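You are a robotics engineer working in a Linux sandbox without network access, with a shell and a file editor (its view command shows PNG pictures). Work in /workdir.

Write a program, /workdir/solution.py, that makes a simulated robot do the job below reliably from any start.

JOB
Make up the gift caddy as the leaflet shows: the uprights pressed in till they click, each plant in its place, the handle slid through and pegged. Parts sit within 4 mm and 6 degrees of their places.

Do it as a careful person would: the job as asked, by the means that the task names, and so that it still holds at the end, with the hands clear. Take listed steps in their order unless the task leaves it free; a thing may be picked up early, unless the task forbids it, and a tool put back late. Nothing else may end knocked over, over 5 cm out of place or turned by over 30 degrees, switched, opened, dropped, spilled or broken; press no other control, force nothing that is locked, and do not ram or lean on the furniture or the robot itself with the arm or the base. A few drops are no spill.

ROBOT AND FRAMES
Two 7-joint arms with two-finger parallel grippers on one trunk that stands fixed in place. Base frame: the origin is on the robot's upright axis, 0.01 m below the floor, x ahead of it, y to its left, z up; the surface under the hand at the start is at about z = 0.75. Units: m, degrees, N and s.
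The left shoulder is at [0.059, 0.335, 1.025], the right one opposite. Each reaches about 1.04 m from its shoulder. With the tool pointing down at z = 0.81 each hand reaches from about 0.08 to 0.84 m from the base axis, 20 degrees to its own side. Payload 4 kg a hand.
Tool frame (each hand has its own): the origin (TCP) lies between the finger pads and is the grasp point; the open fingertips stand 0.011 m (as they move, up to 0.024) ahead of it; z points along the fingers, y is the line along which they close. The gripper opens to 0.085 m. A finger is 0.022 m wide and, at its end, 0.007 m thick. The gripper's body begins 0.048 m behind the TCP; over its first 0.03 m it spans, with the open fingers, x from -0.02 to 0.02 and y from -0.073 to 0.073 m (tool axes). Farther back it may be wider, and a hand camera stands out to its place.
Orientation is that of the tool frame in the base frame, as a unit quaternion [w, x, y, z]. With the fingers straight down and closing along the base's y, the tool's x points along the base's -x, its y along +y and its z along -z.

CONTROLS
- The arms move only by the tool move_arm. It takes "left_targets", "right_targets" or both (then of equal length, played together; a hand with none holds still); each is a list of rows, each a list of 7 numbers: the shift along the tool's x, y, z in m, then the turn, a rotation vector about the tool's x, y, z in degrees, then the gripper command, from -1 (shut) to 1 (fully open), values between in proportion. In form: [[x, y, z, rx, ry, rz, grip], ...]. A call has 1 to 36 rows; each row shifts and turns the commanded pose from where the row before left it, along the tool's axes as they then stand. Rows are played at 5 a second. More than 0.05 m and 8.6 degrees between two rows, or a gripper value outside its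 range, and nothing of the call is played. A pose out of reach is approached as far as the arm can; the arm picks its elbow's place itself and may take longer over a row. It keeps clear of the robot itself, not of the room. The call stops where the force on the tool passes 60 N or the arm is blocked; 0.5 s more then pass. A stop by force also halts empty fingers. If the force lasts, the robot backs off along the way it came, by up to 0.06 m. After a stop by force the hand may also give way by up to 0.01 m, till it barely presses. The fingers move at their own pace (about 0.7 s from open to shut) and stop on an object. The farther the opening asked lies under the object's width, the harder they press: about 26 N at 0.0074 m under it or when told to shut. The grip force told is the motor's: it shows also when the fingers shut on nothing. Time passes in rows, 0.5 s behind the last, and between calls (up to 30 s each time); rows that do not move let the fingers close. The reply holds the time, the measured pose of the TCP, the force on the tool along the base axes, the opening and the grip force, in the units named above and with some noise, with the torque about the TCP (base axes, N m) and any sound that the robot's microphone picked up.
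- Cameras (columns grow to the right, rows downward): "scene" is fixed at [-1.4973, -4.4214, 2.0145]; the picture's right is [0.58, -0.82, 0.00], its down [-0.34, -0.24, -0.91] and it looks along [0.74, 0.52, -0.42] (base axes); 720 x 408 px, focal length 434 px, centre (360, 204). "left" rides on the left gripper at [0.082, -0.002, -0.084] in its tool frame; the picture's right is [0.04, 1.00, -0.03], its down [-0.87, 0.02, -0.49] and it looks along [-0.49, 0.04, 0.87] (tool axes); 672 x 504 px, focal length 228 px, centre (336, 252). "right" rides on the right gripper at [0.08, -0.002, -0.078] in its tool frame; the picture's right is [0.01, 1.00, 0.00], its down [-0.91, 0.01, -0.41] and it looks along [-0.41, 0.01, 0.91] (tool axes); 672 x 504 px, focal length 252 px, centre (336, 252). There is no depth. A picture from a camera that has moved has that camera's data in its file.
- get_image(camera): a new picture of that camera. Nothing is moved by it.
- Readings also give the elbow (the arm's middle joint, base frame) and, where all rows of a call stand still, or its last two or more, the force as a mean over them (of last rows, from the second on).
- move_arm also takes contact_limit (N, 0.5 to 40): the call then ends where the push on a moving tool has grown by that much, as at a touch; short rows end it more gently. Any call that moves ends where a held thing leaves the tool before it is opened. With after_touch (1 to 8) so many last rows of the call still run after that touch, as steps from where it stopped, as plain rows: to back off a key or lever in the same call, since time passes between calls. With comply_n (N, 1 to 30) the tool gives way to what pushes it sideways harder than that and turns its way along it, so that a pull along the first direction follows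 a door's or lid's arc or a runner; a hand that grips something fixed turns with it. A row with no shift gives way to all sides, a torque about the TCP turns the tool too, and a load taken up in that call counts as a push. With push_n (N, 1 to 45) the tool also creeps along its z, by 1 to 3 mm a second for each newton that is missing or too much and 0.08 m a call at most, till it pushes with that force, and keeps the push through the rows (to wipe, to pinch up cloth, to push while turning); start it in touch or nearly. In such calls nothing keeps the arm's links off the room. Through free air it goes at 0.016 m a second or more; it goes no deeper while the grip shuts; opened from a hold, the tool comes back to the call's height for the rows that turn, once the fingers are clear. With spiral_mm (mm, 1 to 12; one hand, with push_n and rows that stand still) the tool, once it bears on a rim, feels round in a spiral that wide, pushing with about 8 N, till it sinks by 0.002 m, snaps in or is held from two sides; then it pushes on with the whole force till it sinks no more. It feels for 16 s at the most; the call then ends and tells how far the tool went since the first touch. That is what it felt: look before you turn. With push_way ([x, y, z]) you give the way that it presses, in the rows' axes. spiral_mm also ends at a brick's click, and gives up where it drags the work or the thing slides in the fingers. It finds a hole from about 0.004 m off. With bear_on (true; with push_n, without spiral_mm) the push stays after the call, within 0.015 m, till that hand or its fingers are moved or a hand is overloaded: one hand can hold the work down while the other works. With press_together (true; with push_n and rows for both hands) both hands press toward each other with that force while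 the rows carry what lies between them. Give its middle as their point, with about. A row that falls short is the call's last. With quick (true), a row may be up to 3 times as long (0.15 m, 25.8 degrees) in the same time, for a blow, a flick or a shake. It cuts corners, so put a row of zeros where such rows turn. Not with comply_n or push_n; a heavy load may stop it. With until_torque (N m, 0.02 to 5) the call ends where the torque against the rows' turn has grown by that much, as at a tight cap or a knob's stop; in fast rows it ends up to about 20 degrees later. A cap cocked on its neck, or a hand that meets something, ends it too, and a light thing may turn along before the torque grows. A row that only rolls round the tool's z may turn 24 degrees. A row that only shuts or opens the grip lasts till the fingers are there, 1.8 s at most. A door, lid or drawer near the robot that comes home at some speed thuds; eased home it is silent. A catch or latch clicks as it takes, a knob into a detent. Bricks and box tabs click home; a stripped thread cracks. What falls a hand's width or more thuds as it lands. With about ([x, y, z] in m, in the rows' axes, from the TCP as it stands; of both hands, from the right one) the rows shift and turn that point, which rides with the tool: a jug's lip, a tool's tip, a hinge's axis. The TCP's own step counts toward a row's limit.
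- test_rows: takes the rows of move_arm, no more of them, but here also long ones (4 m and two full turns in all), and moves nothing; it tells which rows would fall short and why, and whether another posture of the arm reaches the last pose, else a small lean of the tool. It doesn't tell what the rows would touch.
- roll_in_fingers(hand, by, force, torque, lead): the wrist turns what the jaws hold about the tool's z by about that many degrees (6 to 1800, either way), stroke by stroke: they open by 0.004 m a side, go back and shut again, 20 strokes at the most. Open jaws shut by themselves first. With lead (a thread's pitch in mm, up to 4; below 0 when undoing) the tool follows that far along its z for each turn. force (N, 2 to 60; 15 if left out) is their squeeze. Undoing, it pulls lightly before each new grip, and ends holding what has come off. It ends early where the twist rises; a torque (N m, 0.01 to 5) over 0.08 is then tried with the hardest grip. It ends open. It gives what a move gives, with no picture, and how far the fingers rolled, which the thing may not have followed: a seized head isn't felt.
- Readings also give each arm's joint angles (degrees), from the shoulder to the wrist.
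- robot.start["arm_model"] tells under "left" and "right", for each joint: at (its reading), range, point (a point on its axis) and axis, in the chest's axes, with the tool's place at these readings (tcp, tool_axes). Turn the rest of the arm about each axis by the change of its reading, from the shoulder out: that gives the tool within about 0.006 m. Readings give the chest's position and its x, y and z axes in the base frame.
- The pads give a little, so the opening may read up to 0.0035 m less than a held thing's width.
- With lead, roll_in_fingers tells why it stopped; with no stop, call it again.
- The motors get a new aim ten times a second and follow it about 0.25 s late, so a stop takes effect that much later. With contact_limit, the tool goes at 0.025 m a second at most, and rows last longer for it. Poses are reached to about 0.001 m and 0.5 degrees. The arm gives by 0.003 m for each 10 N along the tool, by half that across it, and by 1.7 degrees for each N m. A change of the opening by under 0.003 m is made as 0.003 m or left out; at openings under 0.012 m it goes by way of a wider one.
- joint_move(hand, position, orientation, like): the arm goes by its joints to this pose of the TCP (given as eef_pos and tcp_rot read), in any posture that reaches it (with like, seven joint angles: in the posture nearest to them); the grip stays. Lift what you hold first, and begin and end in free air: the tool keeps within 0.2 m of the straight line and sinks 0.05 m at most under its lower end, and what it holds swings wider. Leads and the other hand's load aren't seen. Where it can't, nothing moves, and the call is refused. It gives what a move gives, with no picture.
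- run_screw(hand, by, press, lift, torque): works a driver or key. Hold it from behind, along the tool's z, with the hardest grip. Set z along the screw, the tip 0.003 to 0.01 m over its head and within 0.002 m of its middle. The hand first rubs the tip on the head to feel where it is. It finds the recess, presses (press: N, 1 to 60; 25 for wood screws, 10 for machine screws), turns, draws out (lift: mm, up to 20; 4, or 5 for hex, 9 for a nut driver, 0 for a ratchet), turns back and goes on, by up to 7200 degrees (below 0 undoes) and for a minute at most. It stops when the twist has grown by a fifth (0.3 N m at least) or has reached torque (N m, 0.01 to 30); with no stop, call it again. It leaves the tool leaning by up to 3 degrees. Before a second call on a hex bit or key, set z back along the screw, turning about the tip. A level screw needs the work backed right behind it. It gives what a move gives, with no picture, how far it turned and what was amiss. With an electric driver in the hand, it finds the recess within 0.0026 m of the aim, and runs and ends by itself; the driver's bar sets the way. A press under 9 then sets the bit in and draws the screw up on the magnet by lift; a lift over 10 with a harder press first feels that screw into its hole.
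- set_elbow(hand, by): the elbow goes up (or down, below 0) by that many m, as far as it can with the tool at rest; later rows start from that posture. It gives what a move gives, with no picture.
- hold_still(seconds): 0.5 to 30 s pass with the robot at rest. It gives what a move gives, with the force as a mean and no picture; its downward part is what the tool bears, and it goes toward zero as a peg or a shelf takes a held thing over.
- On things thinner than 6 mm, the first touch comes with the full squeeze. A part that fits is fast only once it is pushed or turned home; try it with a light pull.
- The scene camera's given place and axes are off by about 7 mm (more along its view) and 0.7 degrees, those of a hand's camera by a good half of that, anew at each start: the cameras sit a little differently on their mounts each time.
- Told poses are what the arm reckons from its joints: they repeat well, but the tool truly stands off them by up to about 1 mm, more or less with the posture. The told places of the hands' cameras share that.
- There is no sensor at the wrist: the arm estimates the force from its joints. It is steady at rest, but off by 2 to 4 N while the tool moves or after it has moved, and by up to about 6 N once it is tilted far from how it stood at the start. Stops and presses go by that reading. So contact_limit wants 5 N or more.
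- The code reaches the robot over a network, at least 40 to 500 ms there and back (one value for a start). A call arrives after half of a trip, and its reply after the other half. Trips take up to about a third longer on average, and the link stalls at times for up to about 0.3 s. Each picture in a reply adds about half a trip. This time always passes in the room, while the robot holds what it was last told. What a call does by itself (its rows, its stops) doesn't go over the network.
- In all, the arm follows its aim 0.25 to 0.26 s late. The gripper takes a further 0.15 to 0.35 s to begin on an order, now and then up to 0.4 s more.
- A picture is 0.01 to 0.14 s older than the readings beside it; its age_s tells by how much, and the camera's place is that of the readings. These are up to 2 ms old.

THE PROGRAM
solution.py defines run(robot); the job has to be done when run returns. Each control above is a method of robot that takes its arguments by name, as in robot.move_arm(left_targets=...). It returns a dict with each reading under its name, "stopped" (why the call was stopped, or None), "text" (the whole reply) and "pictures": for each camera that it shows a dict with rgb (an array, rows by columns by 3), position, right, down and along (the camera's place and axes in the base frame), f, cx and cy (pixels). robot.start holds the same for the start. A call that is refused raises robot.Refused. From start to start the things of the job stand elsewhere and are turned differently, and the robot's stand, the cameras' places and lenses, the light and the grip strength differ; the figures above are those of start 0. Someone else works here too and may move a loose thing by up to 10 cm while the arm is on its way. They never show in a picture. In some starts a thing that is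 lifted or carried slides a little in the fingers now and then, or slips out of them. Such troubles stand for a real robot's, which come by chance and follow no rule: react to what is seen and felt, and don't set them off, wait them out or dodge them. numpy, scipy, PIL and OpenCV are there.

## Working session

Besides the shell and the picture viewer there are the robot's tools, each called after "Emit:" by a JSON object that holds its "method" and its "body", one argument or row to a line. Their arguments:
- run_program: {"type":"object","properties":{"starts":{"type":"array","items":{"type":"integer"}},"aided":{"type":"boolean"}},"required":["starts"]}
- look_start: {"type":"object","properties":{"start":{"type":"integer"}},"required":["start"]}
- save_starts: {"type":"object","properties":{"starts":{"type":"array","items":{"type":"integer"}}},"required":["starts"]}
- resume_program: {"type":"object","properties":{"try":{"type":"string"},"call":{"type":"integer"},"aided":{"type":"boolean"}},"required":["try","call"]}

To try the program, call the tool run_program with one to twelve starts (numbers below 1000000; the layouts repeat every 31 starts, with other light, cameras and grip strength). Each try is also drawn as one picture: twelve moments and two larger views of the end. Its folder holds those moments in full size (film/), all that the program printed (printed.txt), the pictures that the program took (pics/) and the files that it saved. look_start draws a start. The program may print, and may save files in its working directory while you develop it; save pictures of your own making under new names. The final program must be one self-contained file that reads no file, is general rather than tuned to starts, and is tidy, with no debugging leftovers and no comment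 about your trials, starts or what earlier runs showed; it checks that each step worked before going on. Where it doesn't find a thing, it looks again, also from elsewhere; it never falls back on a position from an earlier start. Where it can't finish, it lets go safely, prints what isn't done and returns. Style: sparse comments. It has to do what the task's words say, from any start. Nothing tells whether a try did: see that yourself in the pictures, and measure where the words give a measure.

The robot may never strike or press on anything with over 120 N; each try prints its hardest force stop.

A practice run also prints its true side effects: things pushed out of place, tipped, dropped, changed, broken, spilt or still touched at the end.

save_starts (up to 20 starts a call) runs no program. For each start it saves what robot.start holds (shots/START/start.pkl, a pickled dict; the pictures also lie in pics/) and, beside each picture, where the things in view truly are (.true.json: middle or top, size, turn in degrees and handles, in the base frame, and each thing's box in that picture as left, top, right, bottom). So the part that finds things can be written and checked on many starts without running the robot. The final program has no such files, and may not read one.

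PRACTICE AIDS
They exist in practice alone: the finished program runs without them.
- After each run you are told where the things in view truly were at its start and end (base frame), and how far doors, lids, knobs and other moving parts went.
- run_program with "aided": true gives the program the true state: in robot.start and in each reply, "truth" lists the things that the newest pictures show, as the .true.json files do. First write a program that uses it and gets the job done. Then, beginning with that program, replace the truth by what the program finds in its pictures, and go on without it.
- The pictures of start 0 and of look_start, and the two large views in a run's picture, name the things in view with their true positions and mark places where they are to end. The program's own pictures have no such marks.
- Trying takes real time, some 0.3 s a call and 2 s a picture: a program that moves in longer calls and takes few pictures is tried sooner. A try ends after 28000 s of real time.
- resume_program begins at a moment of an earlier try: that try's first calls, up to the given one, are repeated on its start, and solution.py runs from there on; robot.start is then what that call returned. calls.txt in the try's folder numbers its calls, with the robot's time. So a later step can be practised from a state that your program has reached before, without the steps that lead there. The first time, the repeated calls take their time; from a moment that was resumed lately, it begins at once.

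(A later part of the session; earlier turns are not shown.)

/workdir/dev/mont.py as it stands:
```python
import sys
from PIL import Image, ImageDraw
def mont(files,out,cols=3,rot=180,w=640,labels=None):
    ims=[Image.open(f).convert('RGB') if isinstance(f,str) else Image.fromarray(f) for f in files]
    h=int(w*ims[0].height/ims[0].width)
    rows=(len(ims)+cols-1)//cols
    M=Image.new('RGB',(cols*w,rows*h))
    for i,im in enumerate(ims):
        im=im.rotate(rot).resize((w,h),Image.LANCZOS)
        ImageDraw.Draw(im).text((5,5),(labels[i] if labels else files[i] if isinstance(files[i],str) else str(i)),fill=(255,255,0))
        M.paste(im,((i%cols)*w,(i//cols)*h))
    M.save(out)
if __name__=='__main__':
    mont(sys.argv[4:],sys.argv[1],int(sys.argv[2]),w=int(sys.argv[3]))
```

View /workdir/pics/m1.png

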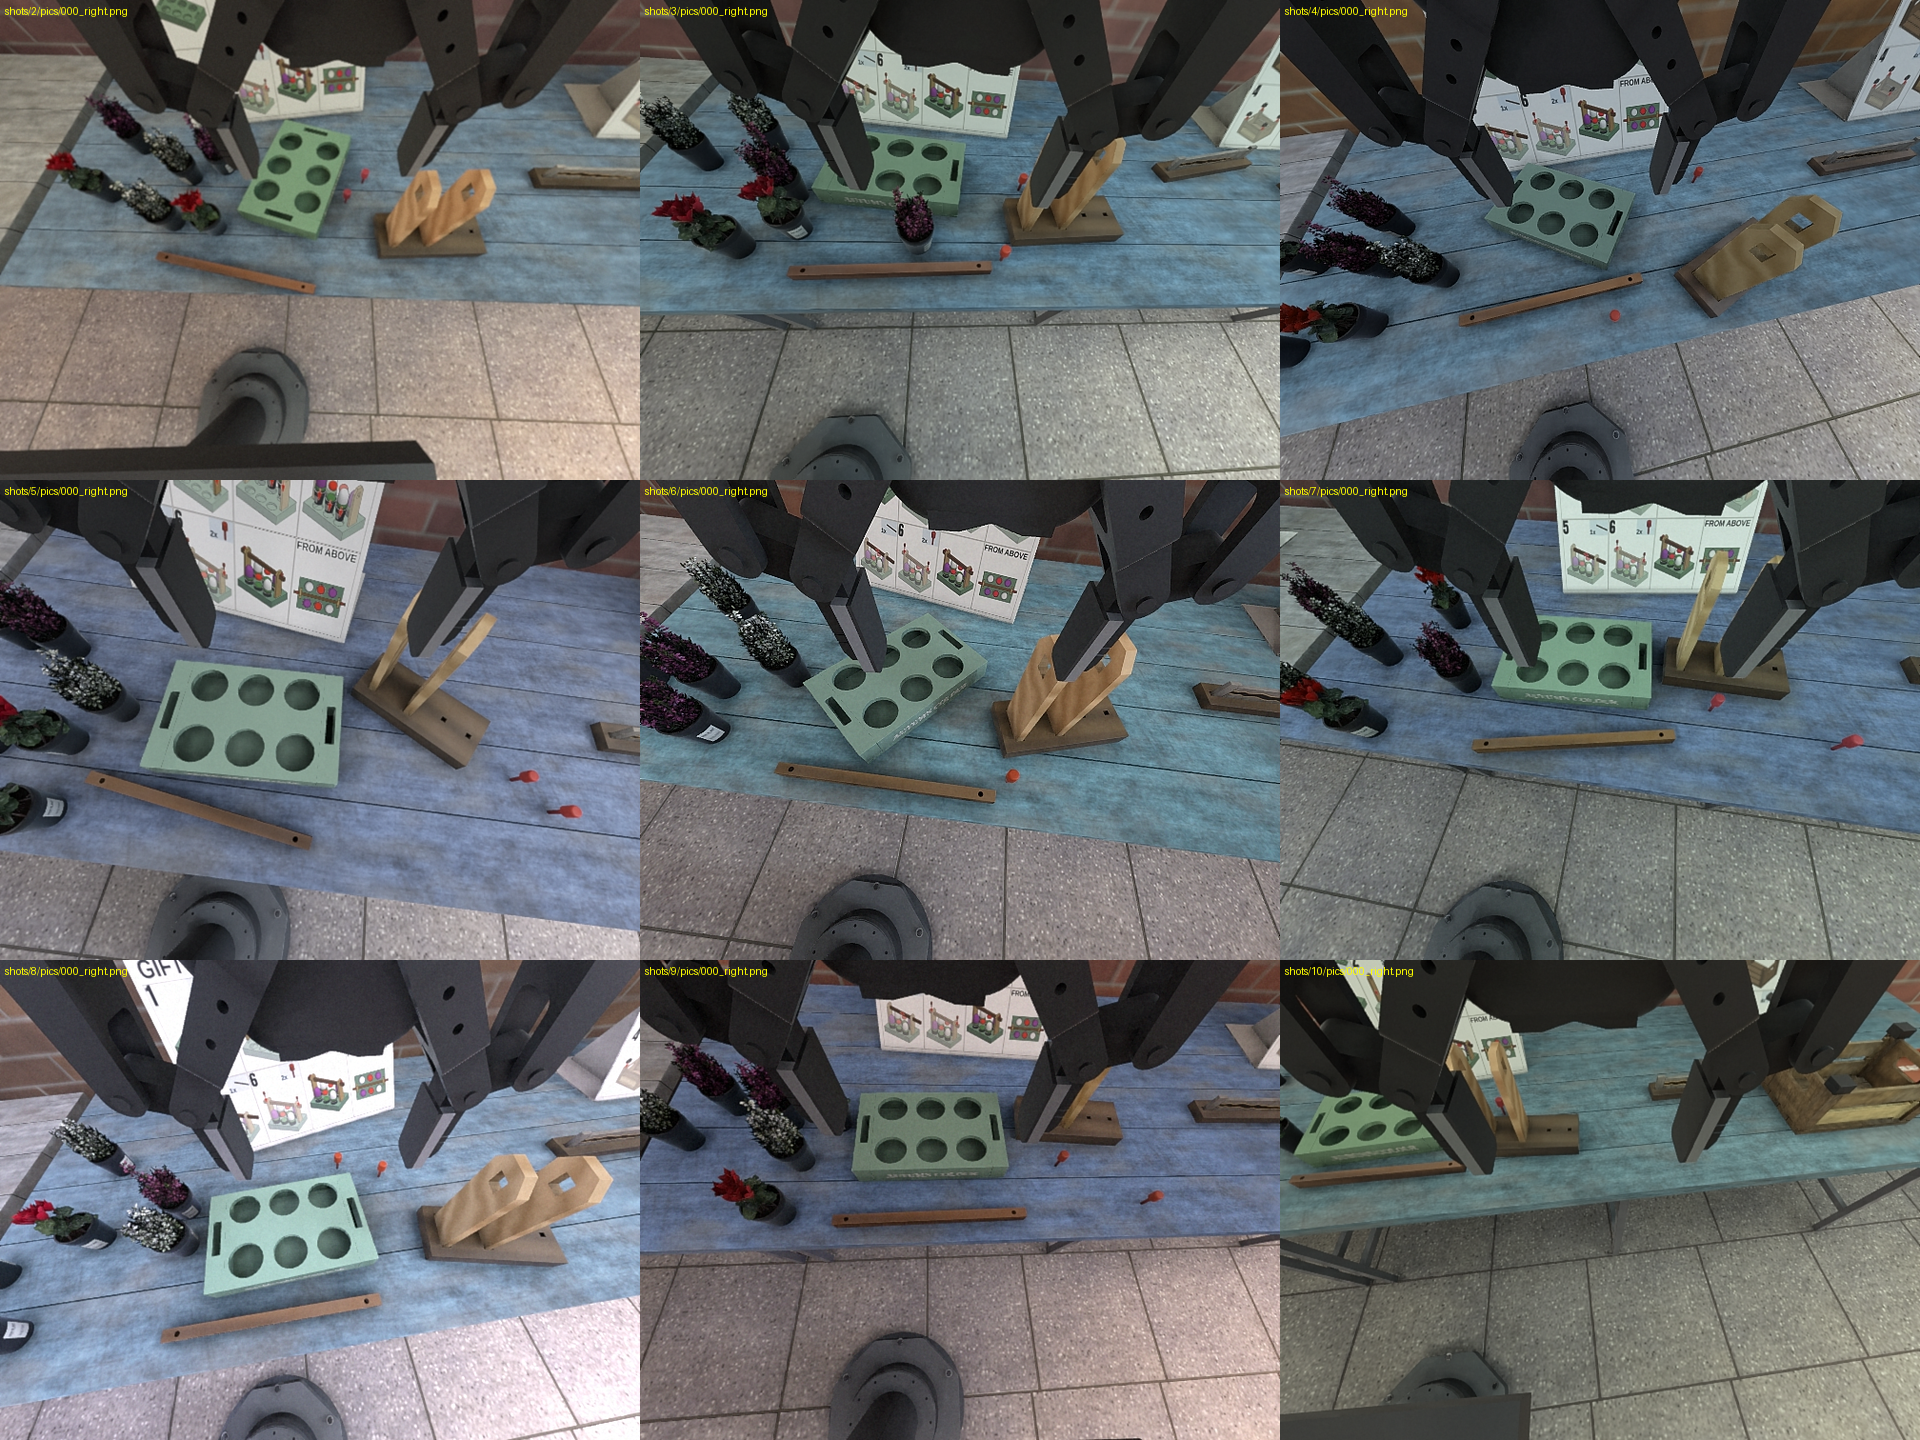

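View /workdir/pics/m2.png

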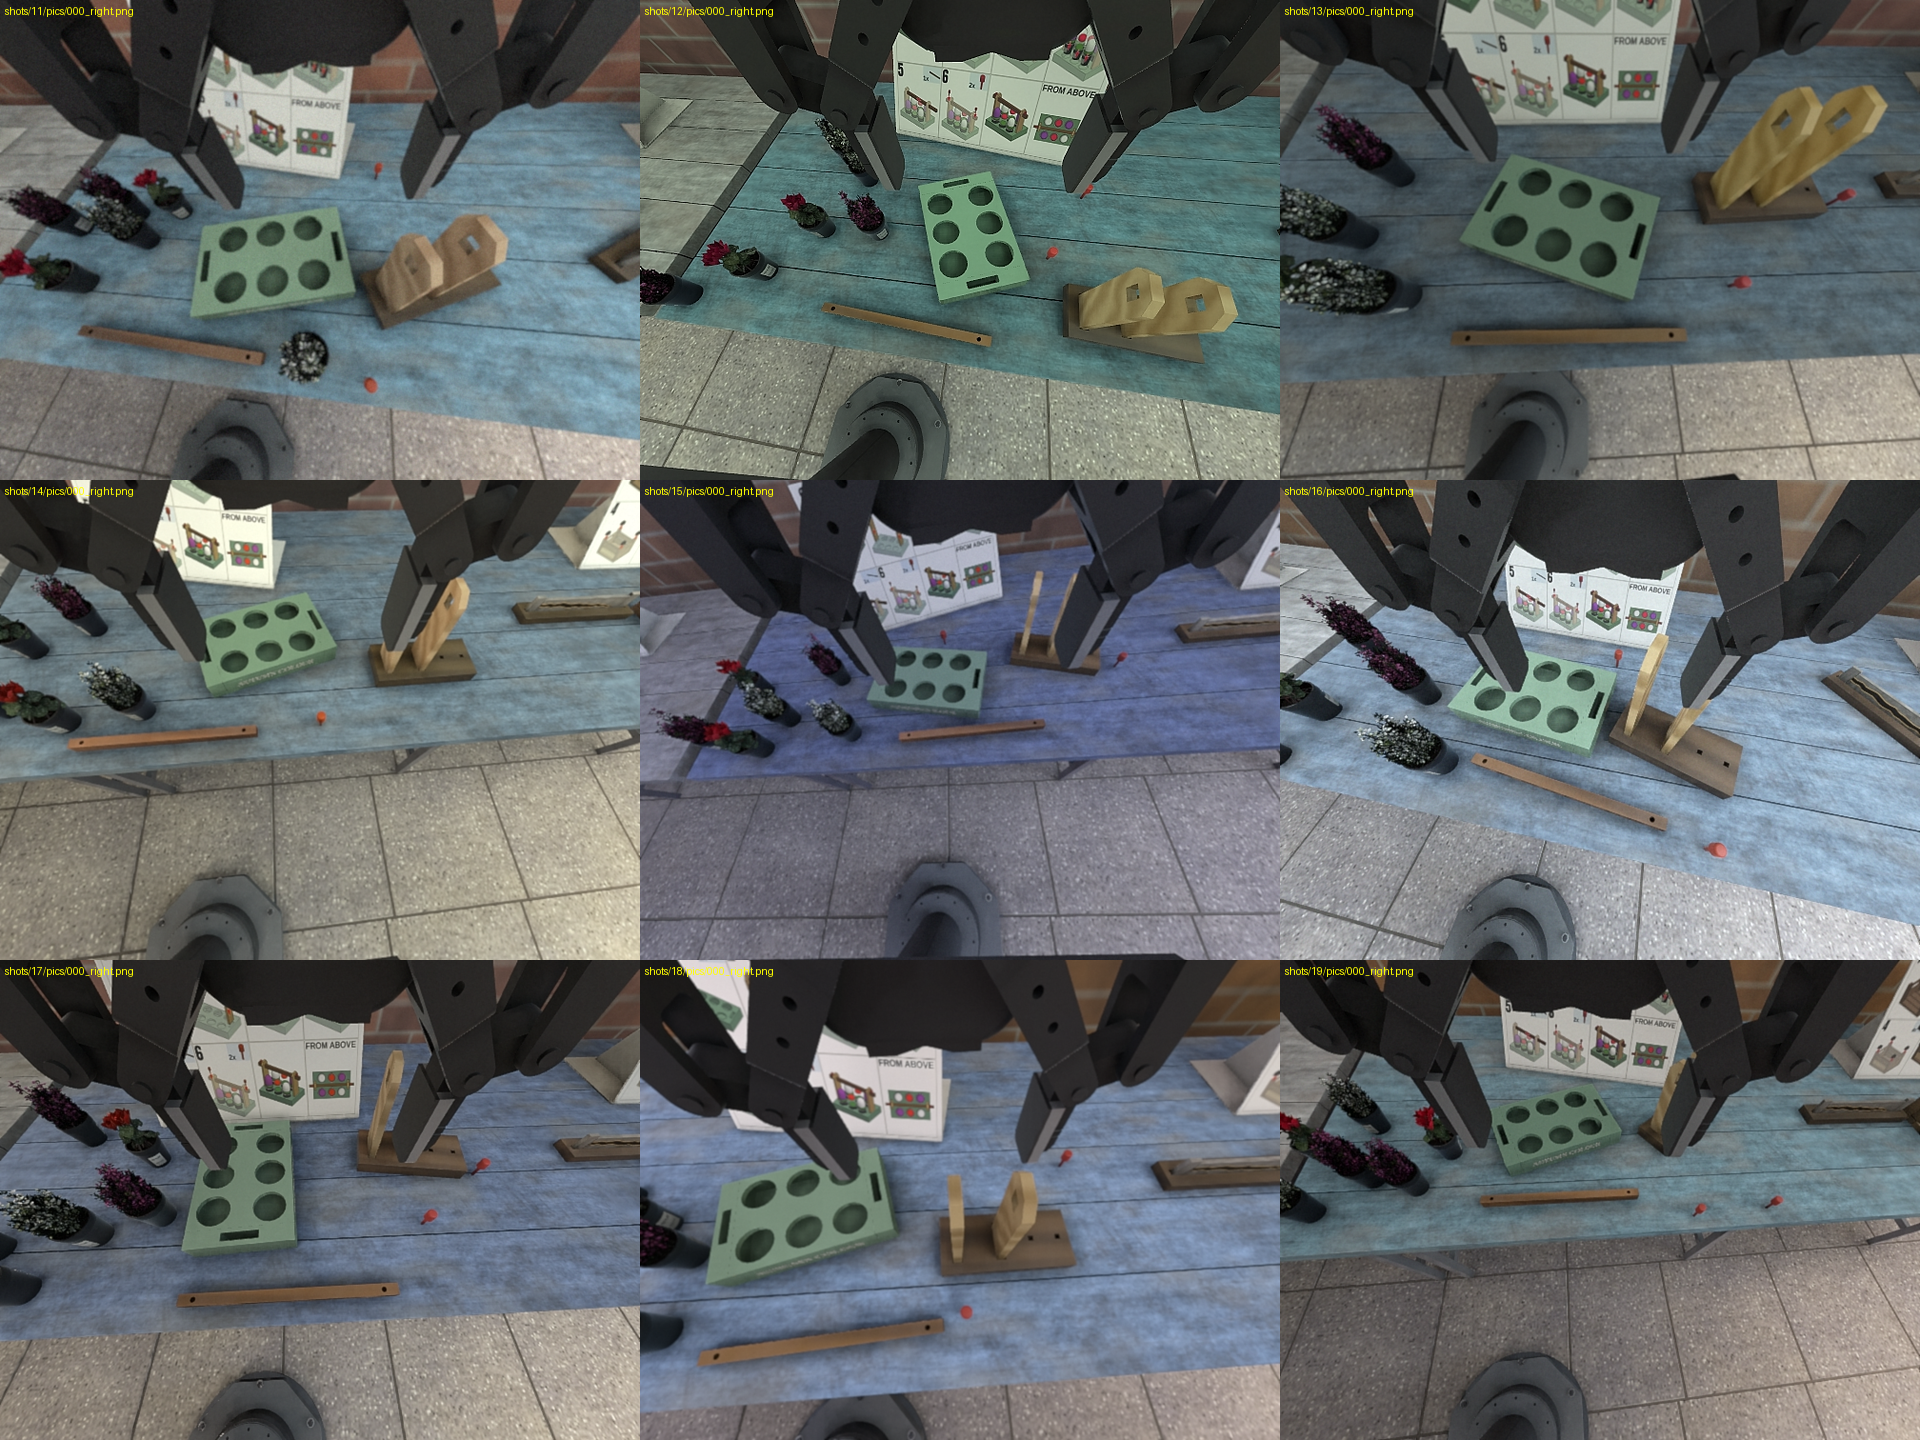

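```bash
cd /workdir; cat > dev/x_base.py <<'E'
import numpy as np, pickle
from scipy.spatial.transform import Rotation as Rot
np.set_printoptions(precision=4,suppress=True,linewidth=200)
def rot(ax,d): return Rot.from_euler(ax,d,degrees=True).as_matrix()
def down(yaw=0,pitch=0,roll=0):
    return rot('z',yaw)@rot('y',-pitch)@np.diag([-1.,1,-1])@rot('z',roll)
class X:
    def __init__(s,robot):
        s.robot=robot; s.r=robot.start; s.g={h:s.r[h+'_grip_width']/0.0425-1 for h in('left','right')}
        s.g={h:min(1,v) for h,v in s.g.items()}
        s.shots=[]; s.truth=s.r.get('truth')
    def pose(s,h):
        q=s.r[h+'_tcp_rot']
        return np.array(s.r[h+'_eef_pos']), Rot.from_quat([q[1],q[2],q[3],q[0]]).as_matrix()
    def rows(s,h,p,R,step=0.04,turn=7):
        p0,R0=s.pose(h); p=np.array(p,float)
        if R is None: R=R0
        rv=Rot.from_matrix(R0.T@R).as_rotvec(degrees=True)
        n=int(max(np.linalg.norm(p-p0)/step,np.linalg.norm(rv)/turn))+1
        rows=[];Rc=R0
        for i in range(n):
            rows.append([float(x) for x in list(Rc.T@(p-p0)/n)+list(rv/n)+[s.g[h]]])
            Rc=Rc@Rot.from_rotvec(rv/n,degrees=True).as_matrix()
        return rows
    def show(s,h,tag=''):
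        r=s.r
        extra={k:v for k,v in r.items() if not k.startswith(('left_','right_','chest','left joints','right joints')) and k not in('text','truth','pictures','time_s','stopped','arm_model')}
        print(tag,r['time_s'],h,r[h+'_eef_pos'],r[h+'_tcp_rot'],'F',r[h+'_contact_force'],'T',r[h+'_wrist_torque'],'w',r[h+'_grip_width'],r[h+'_grip_force'],r['stopped'] or '',extra or '')
    def raw(s,h,rows,tag='',**k):
        s.r=s.robot.move_arm(**{h+'_targets':rows},**k); s.show(h,tag); return s.r
    def go(s,h,p,R=None,w=None,step=0.04,turn=7,still=0,tag='',**k):
        if w is not None: s.g[h]=float(np.clip(w/0.0425-1,-1,1))
        rows=s.rows(h,p,R,step,turn)+[[0,0,0,0,0,0,s.g[h]]]*still
        for i in range(0,len(rows),36): s.raw(h,rows[i:i+36],tag,**k)
        return s.r
    def grip(s,h,w,n=2,tag='grip'):
        s.g[h]=float(np.clip(w/0.0425-1,-1,1))
        return s.raw(h,[[0,0,0,0,0,0,s.g[h]]]*n,tag)
    def snap(s,h,tag=''):
        r=s.robot.get_image(camera=h); pic=dict(r['pictures'][h]); 
        if h!='scene': pic['tcp']=s.pose(h); pic['w']=s.r[h+'_grip_width']
        pic['truth']=r.get('truth'); pic['hand']=h; pic['tag']=tag
        s.truth=r.get('truth'); s.shots.append(pic); return pic
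    def cam_at(s,h,c,target,yaw):
        pic=s.robot.start['pictures'][h]; q=s.robot.start[h+'_tcp_rot']; R0=Rot.from_quat([q[1],q[2],q[3],q[0]]).as_matrix()
        off=R0.T@(pic['position']-np.array(s.robot.start[h+'_eef_pos']))
    def find(s,name,near):
        c=[t for t in s.truth if t['name']==name]
        return min(c,key=lambda t:np.linalg.norm(np.array(t['centre'][:2])-near[:2]))
    def save(s): pickle.dump(s.shots,open('shots.pkl','wb'))
E
cat > dev/e1.py <<'E'
def run(robot):
    x=X(robot)
    x.go('left',[0.35,0.4,1.1],down())
    for p,R in [([0.72,-0.03,1.0],down(0,-10)),([0.70,-0.03,0.92],down(6,-15)),([0.67,0.0,1.0],down(90,-10)),([0.67,-0.06,1.0],down(-60,-10)),
                ([0.62,-0.12,0.90],down(-78,50)),([0.62,-0.17,1.02],down(-78,20)),([0.63,-0.25,1.03],down(12,-20)),([0.52,-0.25,0.93],down(12,50)),([0.46,-0.2,0.83],down(0,-10)),([0.45,-0.27,0.84],down(-90,20)),([0.44,-0.29,0.80],down(-90,40))]:
        z=x.pose('right')[0]
        if z[2]<1.0: x.go('right',z+[0,0,0.1])
        x.go('right',np.array([p[0],p[1],max(p[2],1.02)]),R,0.085)
        x.go('right',p,R,still=1)
        x.snap('right')
    x.go('right',[0.4,-0.4,1.1],down())
    for p,R in [([0.60,0.31,1.0],down(0,50)),([0.66,0.31,0.86],down(0,65)),([0.5,0.31,1.0],down(0,50)),([0.42,0.34,0.95],down(-90,50)),([0.42,0.28,0.85],down(-90,65))]:
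        x.go('left',p,R,0.085,still=1)
        x.snap('left')
    x.save()
E
cat dev/x_base.py dev/e1.py > solution.py
```

```text
(no output)
```

Emit:
{"method": "run_program", "body": {
  "starts": [0],
  "aided": true
}}

```text
start 0: the program ran to its end; ended at 77 s after 50 calls; force stops 0; side effects: none; picture: runs/005_start0/film.png
truly, at the start (base frame, m): plant caddy middle [0.673, -0.03, 0.771], turned 96.0 degrees; mini heather middle [0.742, 0.311, 0.822], turned 46.0 degrees; mini cyclamen middle [0.424, 0.185, 0.811], turned -143.0 degrees; mini heather middle [0.659, 0.146, 0.819], turned 153.0 degrees; mini heather middle [0.671, 0.461, 0.819], turned -86.0 degrees; mini cyclamen middle [0.532, 0.06, 0.811], turned 18.0 degrees; mini heather middle [0.499, 0.13, 0.822], turned 113.0 degrees; handle peg middle [0.45, -0.329, 0.772], turned -77.0 degrees; handle peg middle [0.806, -0.195, 0.772], turned 1.0 degrees; handle bar middle [0.445, -0.108, 0.76], turned -83.0 degrees; handle upright middle [0.621, -0.217, 0.851], turned 102.0 degrees; handle upright middle [0.635, -0.283, 0.851], turned 102.0 degrees; parts holder middle [0.637, -0.293, 0.763], turned -78.0 degrees
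truly, at the end (base frame, m): plant caddy middle [0.673, -0.03, 0.771], turned 96.0 degrees; mini heather middle [0.742, 0.311, 0.822], turned 46.0 degrees; mini cyclamen middle [0.424, 0.185, 0.811], turned -143.0 degrees; mini heather middle [0.659, 0.146, 0.819], turned 153.0 degrees; mini heather middle [0.671, 0.461, 0.819], turned -86.0 degrees; mini cyclamen middle [0.532, 0.06, 0.811], turned 18.0 degrees; mini heather middle [0.499, 0.13, 0.822], turned 113.0 degrees; handle peg middle [0.45, -0.329, 0.772], turned -77.0 degrees; handle peg middle [0.806, -0.195, 0.772], turned 1.0 degrees; handle bar middle [0.445, -0.108, 0.76], turned -83.0 degrees; handle upright middle [0.621, -0.217, 0.851], turned 102.0 degrees; handle upright middle [0.635, -0.283, 0.851], turned 102.0 degrees; parts holder middle [0.637, -0.293, 0.763], turned -78.0 degrees
4] [-0.13, -0.028, 0.991, -0.026] F [0.4, 0.5, -0.9] T [0.06, -0.04, -0.09] w 0.0852 0.0  {'right hand out of reach, approached as far as the arm can': 'row 1 (row 1: joint 6, 7 at its end (1 is at the shoulder); short by 0.003 m and 4.0 degrees)'}
 36.3 right [0.5197, -0.2505, 1.0202] [0.422, -0.095, 0.901, 0.046] F [1.8, -1.6, -0.8] T [0.05, 0.22, 0.29] w 0.0852 0.2  
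 38.3 right [0.5198, -0.2501, 0.9299] [0.418, -0.096, 0.902, 0.044] F [1.7, -0.9, -1.1] T [-0.05, 0.09, 0.31] w 0.0852 0.1  
 40.8 right [0.5202, -0.2495, 1.0294] [0.42, -0.095, 0.901, 0.042] F [2.1, 0.8, -2.4] T [-0.03, -0.08, -0.01] w 0.0852 0.0  
 41.9 right [0.5191, -0.2477, 1.0281] [0.412, -0.09, 0.906, 0.039] F [0.0, 0.0, -2.0] T [-0.05, -0.23, -0.07] w 0.0852 0.0  {'right hand out of reach, approached as far as the arm can': "row 1 (row 1: the arm can't take that pose from this posture; short by 0.007 m and 6.0 degrees)"}
 45.1 right [0.4602, -0.1999, 0.8293] [-0.085, -0.001, 0.996, -0.001] F [1.8, 0.9, 1.2] T [-0.12, 0.14, 0.0] w 0.0852 0.1  
 47.0 right [0.4607, -0.2, 0.9302] [-0.084, 0.0, 0.996, -0.001] F [0.5, 1.1, -0.5] T [-0.09, 0.06, 0.0] w 0.0852 0.1  
 50.6 right [0.4505, -0.2697, 1.0198] [0.122, 0.697, 0.696, -0.123] F [0.5, 0.5, 0.7] T [-0.04, 0.02, -0.15] w 0.0852 0.0  
 52.5 right [0.4486, -0.2702, 0.8394] [0.122, 0.696, 0.697, -0.124] F [-0.5, 0.2, 1.8] T [0.03, -0.06, -0.15] w 0.0852 0.1  
 54.2 right [0.4489, -0.2707, 0.9402] [0.121, 0.696, 0.697, -0.122] F [0.6, 0.2, -0.9] T [-0.12, 0.02, -0.11] w 0.0852 0.1  
 55.6 right [0.4407, -0.2895, 1.0199] [0.241, 0.664, 0.666, -0.241] F [-1.4, 0.6, 0.7] T [-0.19, -0.14, -0.06] w 0.0852 0.1  
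 57.8 right [0.4389, -0.2911, 0.7991] [0.244, 0.665, 0.663, -0.243] F [0.4, 0.2, 0.1] T [-0.13, 0.04, -0.14] w 0.0852 0.1  
 62.3 right [0.4012, -0.4, 1.1012] [0.0, 0.002, 1.0, -0.003] F [-0.2, -0.5, 0.0] T [0.12, 0.0, -0.09] w 0.0852 0.1  
 65.8 left [0.5994, 0.3097, 0.9995] [0.423, 0.001, 0.906, -0.001] F [2.1, -1.2, 2.4] T [0.17, 0.52, 0.26] w 0.0852 0.1  
 68.2 left [0.6592, 0.3089, 0.8601] [0.537, 0.001, 0.844, -0.004] F [1.7, -1.6, 1.1] T [0.18, 0.36, 0.45] w 0.0852 0.1  
 70.8 left [0.5009, 0.3087, 1.0002] [0.422, -0.001, 0.907, 0.006] F [2.8, -0.1, 0.6] T [0.12, 0.41, 0.19] w 0.0852 0.1  
 74.8 left [0.4199, 0.3404, 0.9494] [0.299, 0.641, 0.64, -0.301] F [-0.4, -1.9, -0.2] T [-0.08, -0.1, 0.05] w 0.0852 0.1  
 76.7 left [0.4204, 0.2791, 0.8505] [0.382, 0.596, 0.595, -0.381] F [1.0, -1.7, 0.7] T [-0.13, 0.01, 0.07] w 0.0852 0.0
```

```bash
cd /workdir; ls runs/005_start0 runs/005_start0/pics | head -50 | tr '\n' ' '; F=$(ls runs/005_start0/pics/*.png | grep -v 000_); python3 dev/mont.py pics/m1.png 3 640 $(echo "$F" | head -9);  python3 dev/mont.py pics/m2.png 3 640 $(echo "$F" | tail -7)
```

```text
runs/005_start0: calls.txt film film.png pics printed.txt shots.pkl solution.py  runs/005_start0/pics: 000_left.json 000_left.png 000_right.json 000_right.png 000_scene.json 000_scene.png 005_right.json 005_right.png 008_right.json 008_right.png 012_right.json 012_right.png 015_right.json 015_right.png 021_right.json 021_right.png 025_right.json 025_right.png 030_right.json 030_right.png 034_right.json 034_right.png 039_right.json 039_right.png 044_right.json 044_right.png 049_right.json 049_right.png 053_left.json 053_left.png 056_left.json 056_left.png 058_left.json 058_left.png 061_left.json 061_left.png 063_left.json 063_left.png 
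```

View /workdir/pics/m1.png

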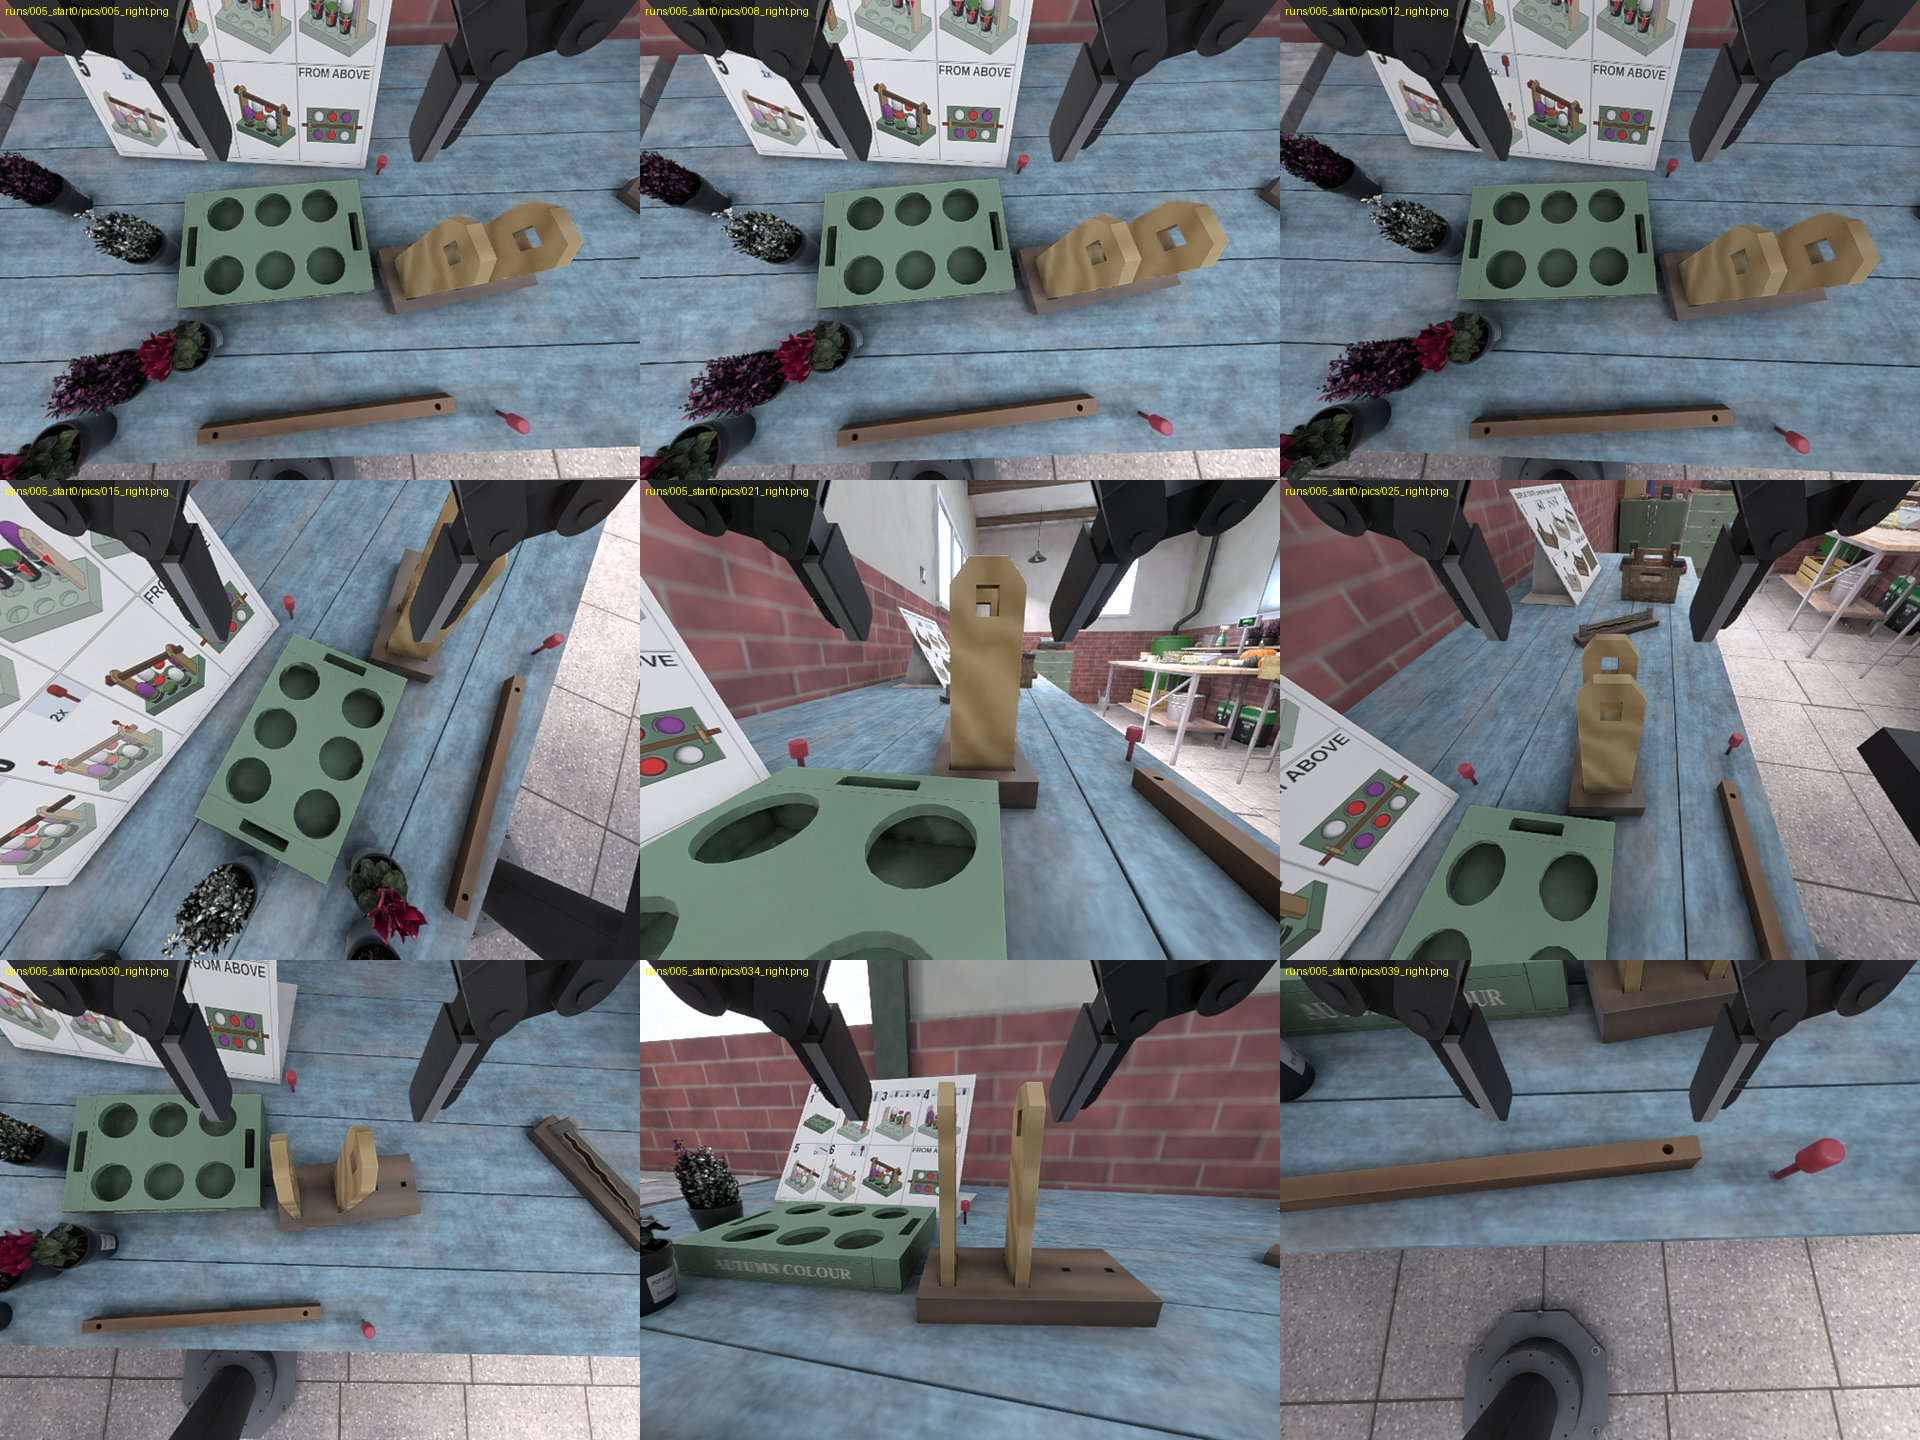

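View /workdir/pics/m2.png

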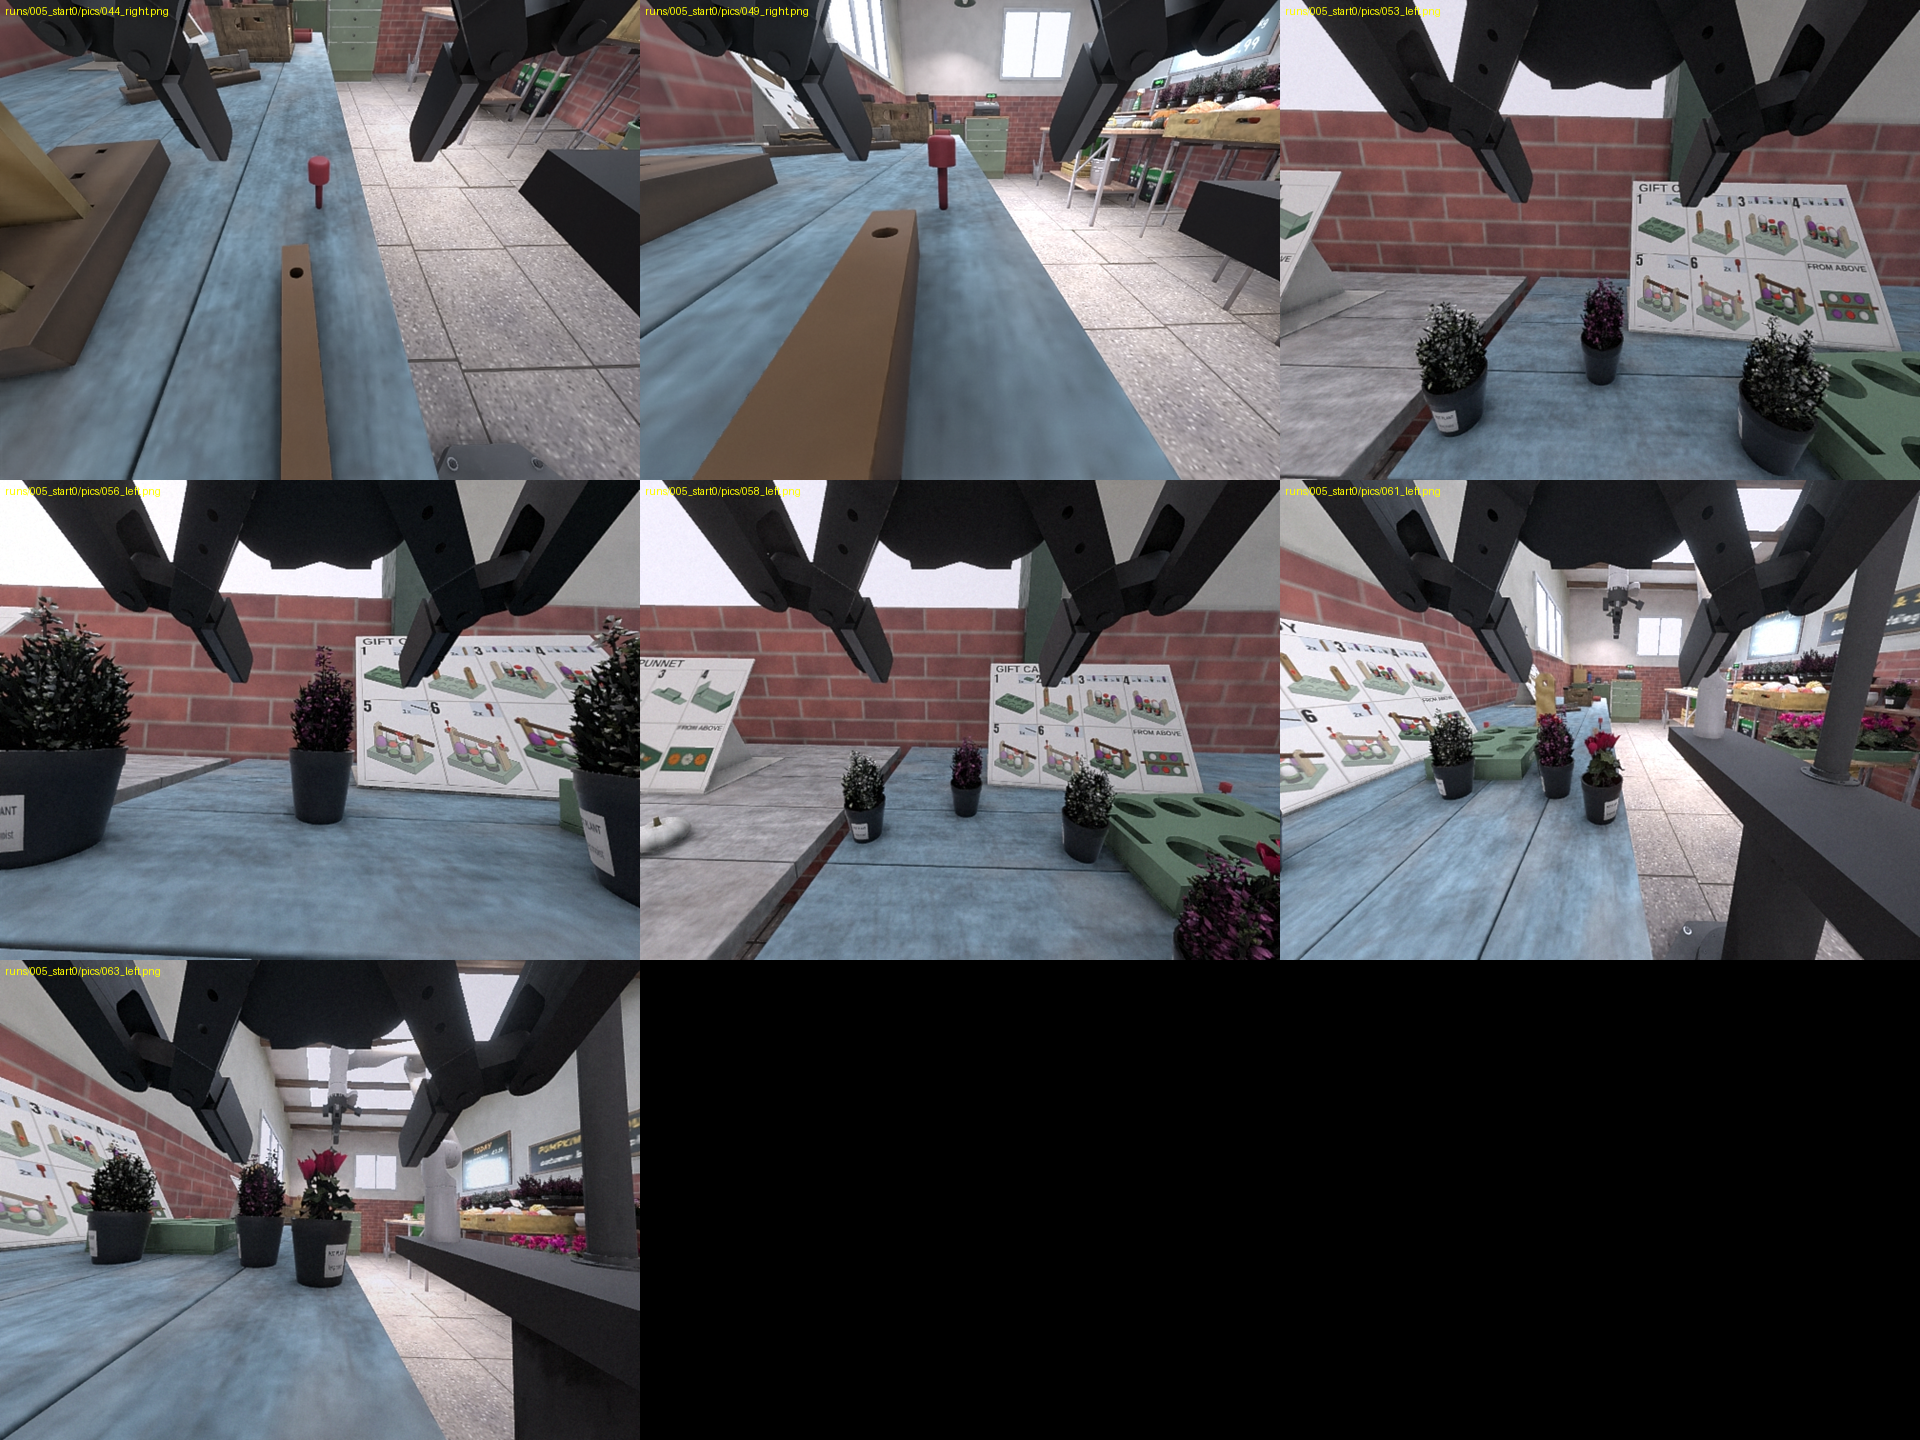

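```bash
cd /workdir; cat > dev/e2.py <<'E'
def run(robot):
    x=X(robot); h='left'
    for c in ([0.671,0.461],[0.424,0.185],[0.742,0.311]):
        x.go(h,c+[1.0],down(),0.085)
        x.go(h,c+[0.92],down(),0.085,still=2)
        x.go(h,c+[0.79],down(),0.085,step=0.005,contact_limit=5,tag='DOWN')
        x.snap(h)
        x.go(h,c+[1.0],down(),0.085)
    x.snap('scene'); print([(t['name'],t['centre'],t['tilt']) for t in x.truth if 'mini' in t['name']])
    c=[0.55,0.33]
    x.go(h,c+[1.0],down(),0.0)
    x.go(h,c+[0.80],down(),0.0,still=2)
    x.go(h,c+[0.75],down(),0.0,step=0.003,contact_limit=8,tag='table')
    x.raw(h,[[0,0,0,0,0,0,-1]]*3,'zero')
    x.raw(h,[[0,0,0.002,0,0,0,-1]]+[[0,0,0,0,0,0,-1]]*3,'2mm')
    x.raw(h,[[0,0,0,0,0,0,-1]]*3,'zero')
    x.raw(h,[[0,0,0.002,0,0,0,-1]]+[[0,0,0,0,0,0,-1]]*3,'2mm')
    x.raw(h,[[0,0,0,0,0,0,-1]]*3,'zero')
    x.raw(h,[[0,0,0,0,0,0,-1]]*3,'zero')
    x.raw(h,[[0,0,-0.02,0,0,0,-1]]+[[0,0,0,0,0,0,-1]]*3,'-20mm')
    x.raw(h,[[0,0,0,0,0,0,-1]]*3,'zero')
    for i in range(4): x.raw(h,[[0.0003,0,0,0,0,0,-1]]*1,'tiny')
    x.raw(h,[[0,0,0,0,0,0,-1]]*3,'zero')
    x.save()
E
cat dev/x_base.py dev/e2.py > solution.py
```

```text
(no output)
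```

Emit:
{"method": "run_program", "body": {
  "starts": [0],
  "aided": true
}}

```text
start 0: the program ran to its end; ended at 61 s after 32 calls; force stops 0; side effects: none; picture: runs/006_start0/film.png
truly, at the start (base frame, m): plant caddy middle [0.673, -0.03, 0.771], turned 96.0 degrees; mini heather middle [0.742, 0.311, 0.822], turned 46.0 degrees; mini cyclamen middle [0.424, 0.185, 0.811], turned -143.0 degrees; mini heather middle [0.659, 0.146, 0.819], turned 153.0 degrees; mini heather middle [0.671, 0.461, 0.819], turned -86.0 degrees; mini cyclamen middle [0.532, 0.06, 0.811], turned 18.0 degrees; mini heather middle [0.499, 0.13, 0.822], turned 113.0 degrees; handle peg middle [0.45, -0.329, 0.772], turned -77.0 degrees; handle peg middle [0.806, -0.195, 0.772], turned 1.0 degrees; handle bar middle [0.445, -0.108, 0.76], turned -83.0 degrees; handle upright middle [0.621, -0.217, 0.851], turned 102.0 degrees; handle upright middle [0.635, -0.283, 0.851], turned 102.0 degrees; parts holder middle [0.637, -0.293, 0.763], turned -78.0 degrees
truly, at the end (base frame, m): plant caddy middle [0.673, -0.03, 0.771], turned 96.0 degrees; mini heather middle [0.74, 0.312, 0.822], turned 46.0 degrees; mini cyclamen middle [0.424, 0.185, 0.811], turned -143.0 degrees; mini heather middle [0.659, 0.146, 0.819], turned 153.0 degrees; mini heather middle [0.671, 0.461, 0.819], turned -86.0 degrees; mini cyclamen middle [0.532, 0.06, 0.811], turned 18.0 degrees; mini heather middle [0.499, 0.13, 0.822], turned 113.0 degrees; handle peg middle [0.45, -0.329, 0.772], turned -77.0 degrees; handle bar middle [0.445, -0.108, 0.76], turned -83.0 degrees; handle upright middle [0.621, -0.217, 0.851], turned 102.0 degrees; handle upright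 middle [0.635, -0.283, 0.851], turned 102.0 degrees; parts holder middle [0.637, -0.293, 0.763], turned -78.0 degrees
truly, parts that move: card punnet right inner wall turns from 90 (shut) to 0 (open) degrees: -0 at the start, -0 to -0 on the way, -0 at the end
 heather', [0.74, 0.312, 0.822], 0), ('mini cyclamen', [0.424, 0.185, 0.811], 0), ('mini heather', [0.659, 0.146, 0.819], 0), ('mini heather', [0.671, 0.461, 0.819], 0), ('mini cyclamen', [0.532, 0.06, 0.811], 0), ('mini heather', [0.499, 0.13, 0.822], 0)]
 38.4 left [0.5509, 0.3288, 0.9998] [-0.003, -0.002, 1.0, 0.001] F [0.4, -0.8, 0.2] T [0.07, -0.07, 0.05] w 0.0 14.8  
 40.6 left [0.5506, 0.3306, 0.8003] [0.002, 0.002, 1.0, 0.001] F [1.0, -0.2, 1.0] T [-0.06, 0.07, 0.01] w 0.0 14.9  
table 43.7 left [0.551, 0.3301, 0.7742] [0.001, 0.002, 1.0, 0.001] F [0.1, -0.3, 1.0] T [-0.01, 0.04, 0.01] w 0.0 15.1 stopped in row 12 (left hand): the force on the tool changed by as much as was asked; the commanded pose now lies on the row's line, as far along as the tool got {'stopped in row 12 (left hand)': "the force on the tool changed by as much as was asked; the commanded pose now lies on the row's line, as far along as the tool got"}
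zero 45.8 left [0.5501, 0.3295, 0.7742] [0.001, 0.002, 1.0, 0.001] F [0.5, -0.2, -0.3] T [-0.02, 0.01, -0.01] w 0.0 14.9  
2mm 47.4 left [0.5499, 0.3306, 0.774] [0.001, 0.002, 1.0, 0.001] F [-0.2, 0.1, 3.7] T [0.0, -0.02, -0.07] w 0.0 15.2  
zero 48.7 left [0.5499, 0.3306, 0.774] [0.001, 0.002, 1.0, 0.001] F [-0.1, 0.0, 3.7] T [0.02, 0.0, -0.09] w 0.0 15.4  
2mm 50.3 left [0.5499, 0.3305, 0.774] [0.001, 0.002, 1.0, 0.001] F [-1.4, 0.1, 7.7] T [0.04, 0.05, -0.06] w 0.0 14.9  
zero 51.7 left [0.5499, 0.3305, 0.774] [0.001, 0.002, 1.0, 0.001] F [-1.5, 0.4, 7.8] T [0.0, 0.03, -0.06] w 0.0 15.4  
zero 53.0 left [0.5499, 0.3305, 0.774] [0.001, 0.002, 1.0, 0.001] F [-1.3, 0.2, 7.8] T [0.03, 0.07, -0.07] w 0.0 15.4  
-20mm 54.6 left [0.5503, 0.3303, 0.7895] [0.001, 0.002, 1.0, 0.001] F [1.1, 0.0, 1.1] T [0.01, 0.03, 0.09] w 0.0 14.9  
zero 55.9 left [0.5503, 0.3303, 0.7895] [0.001, 0.002, 1.0, 0.001] F [1.0, -0.1, 1.0] T [0.01, 0.0, 0.1] w 0.0 14.9  
tiny 56.9 left [0.5503, 0.3303, 0.7895] [0.001, 0.002, 1.0, 0.001] F [1.0, -0.1, 1.2] T [0.01, 0.0, 0.11] w 0.0 15.5  
tiny 57.8 left [0.5489, 0.3306, 0.7896] [0.002, 0.002, 1.0, 0.001] F [1.4, -0.1, 1.1] T [-0.02, 0.1, -0.1] w 0.0 14.8  
tiny 58.8 left [0.5489, 0.3304, 0.7896] [0.001, 0.002, 1.0, 0.001] F [1.3, -0.3, 1.0] T [0.01, 0.08, -0.11] w 0.0 14.9  
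tiny 59.8 left [0.5489, 0.3304, 0.7896] [0.001, 0.002, 1.0, 0.001] F [1.4, -0.3, 1.0] T [0.03, 0.07, -0.1] w 0.0 14.7  
zero 61.1 left [0.5489, 0.3304, 0.7896] [0.001, 0.002, 1.0, 0.001] F [1.4, -0.3, 1.1] T [0.02, 0.08, -0.09] w 0.0 15.1
```

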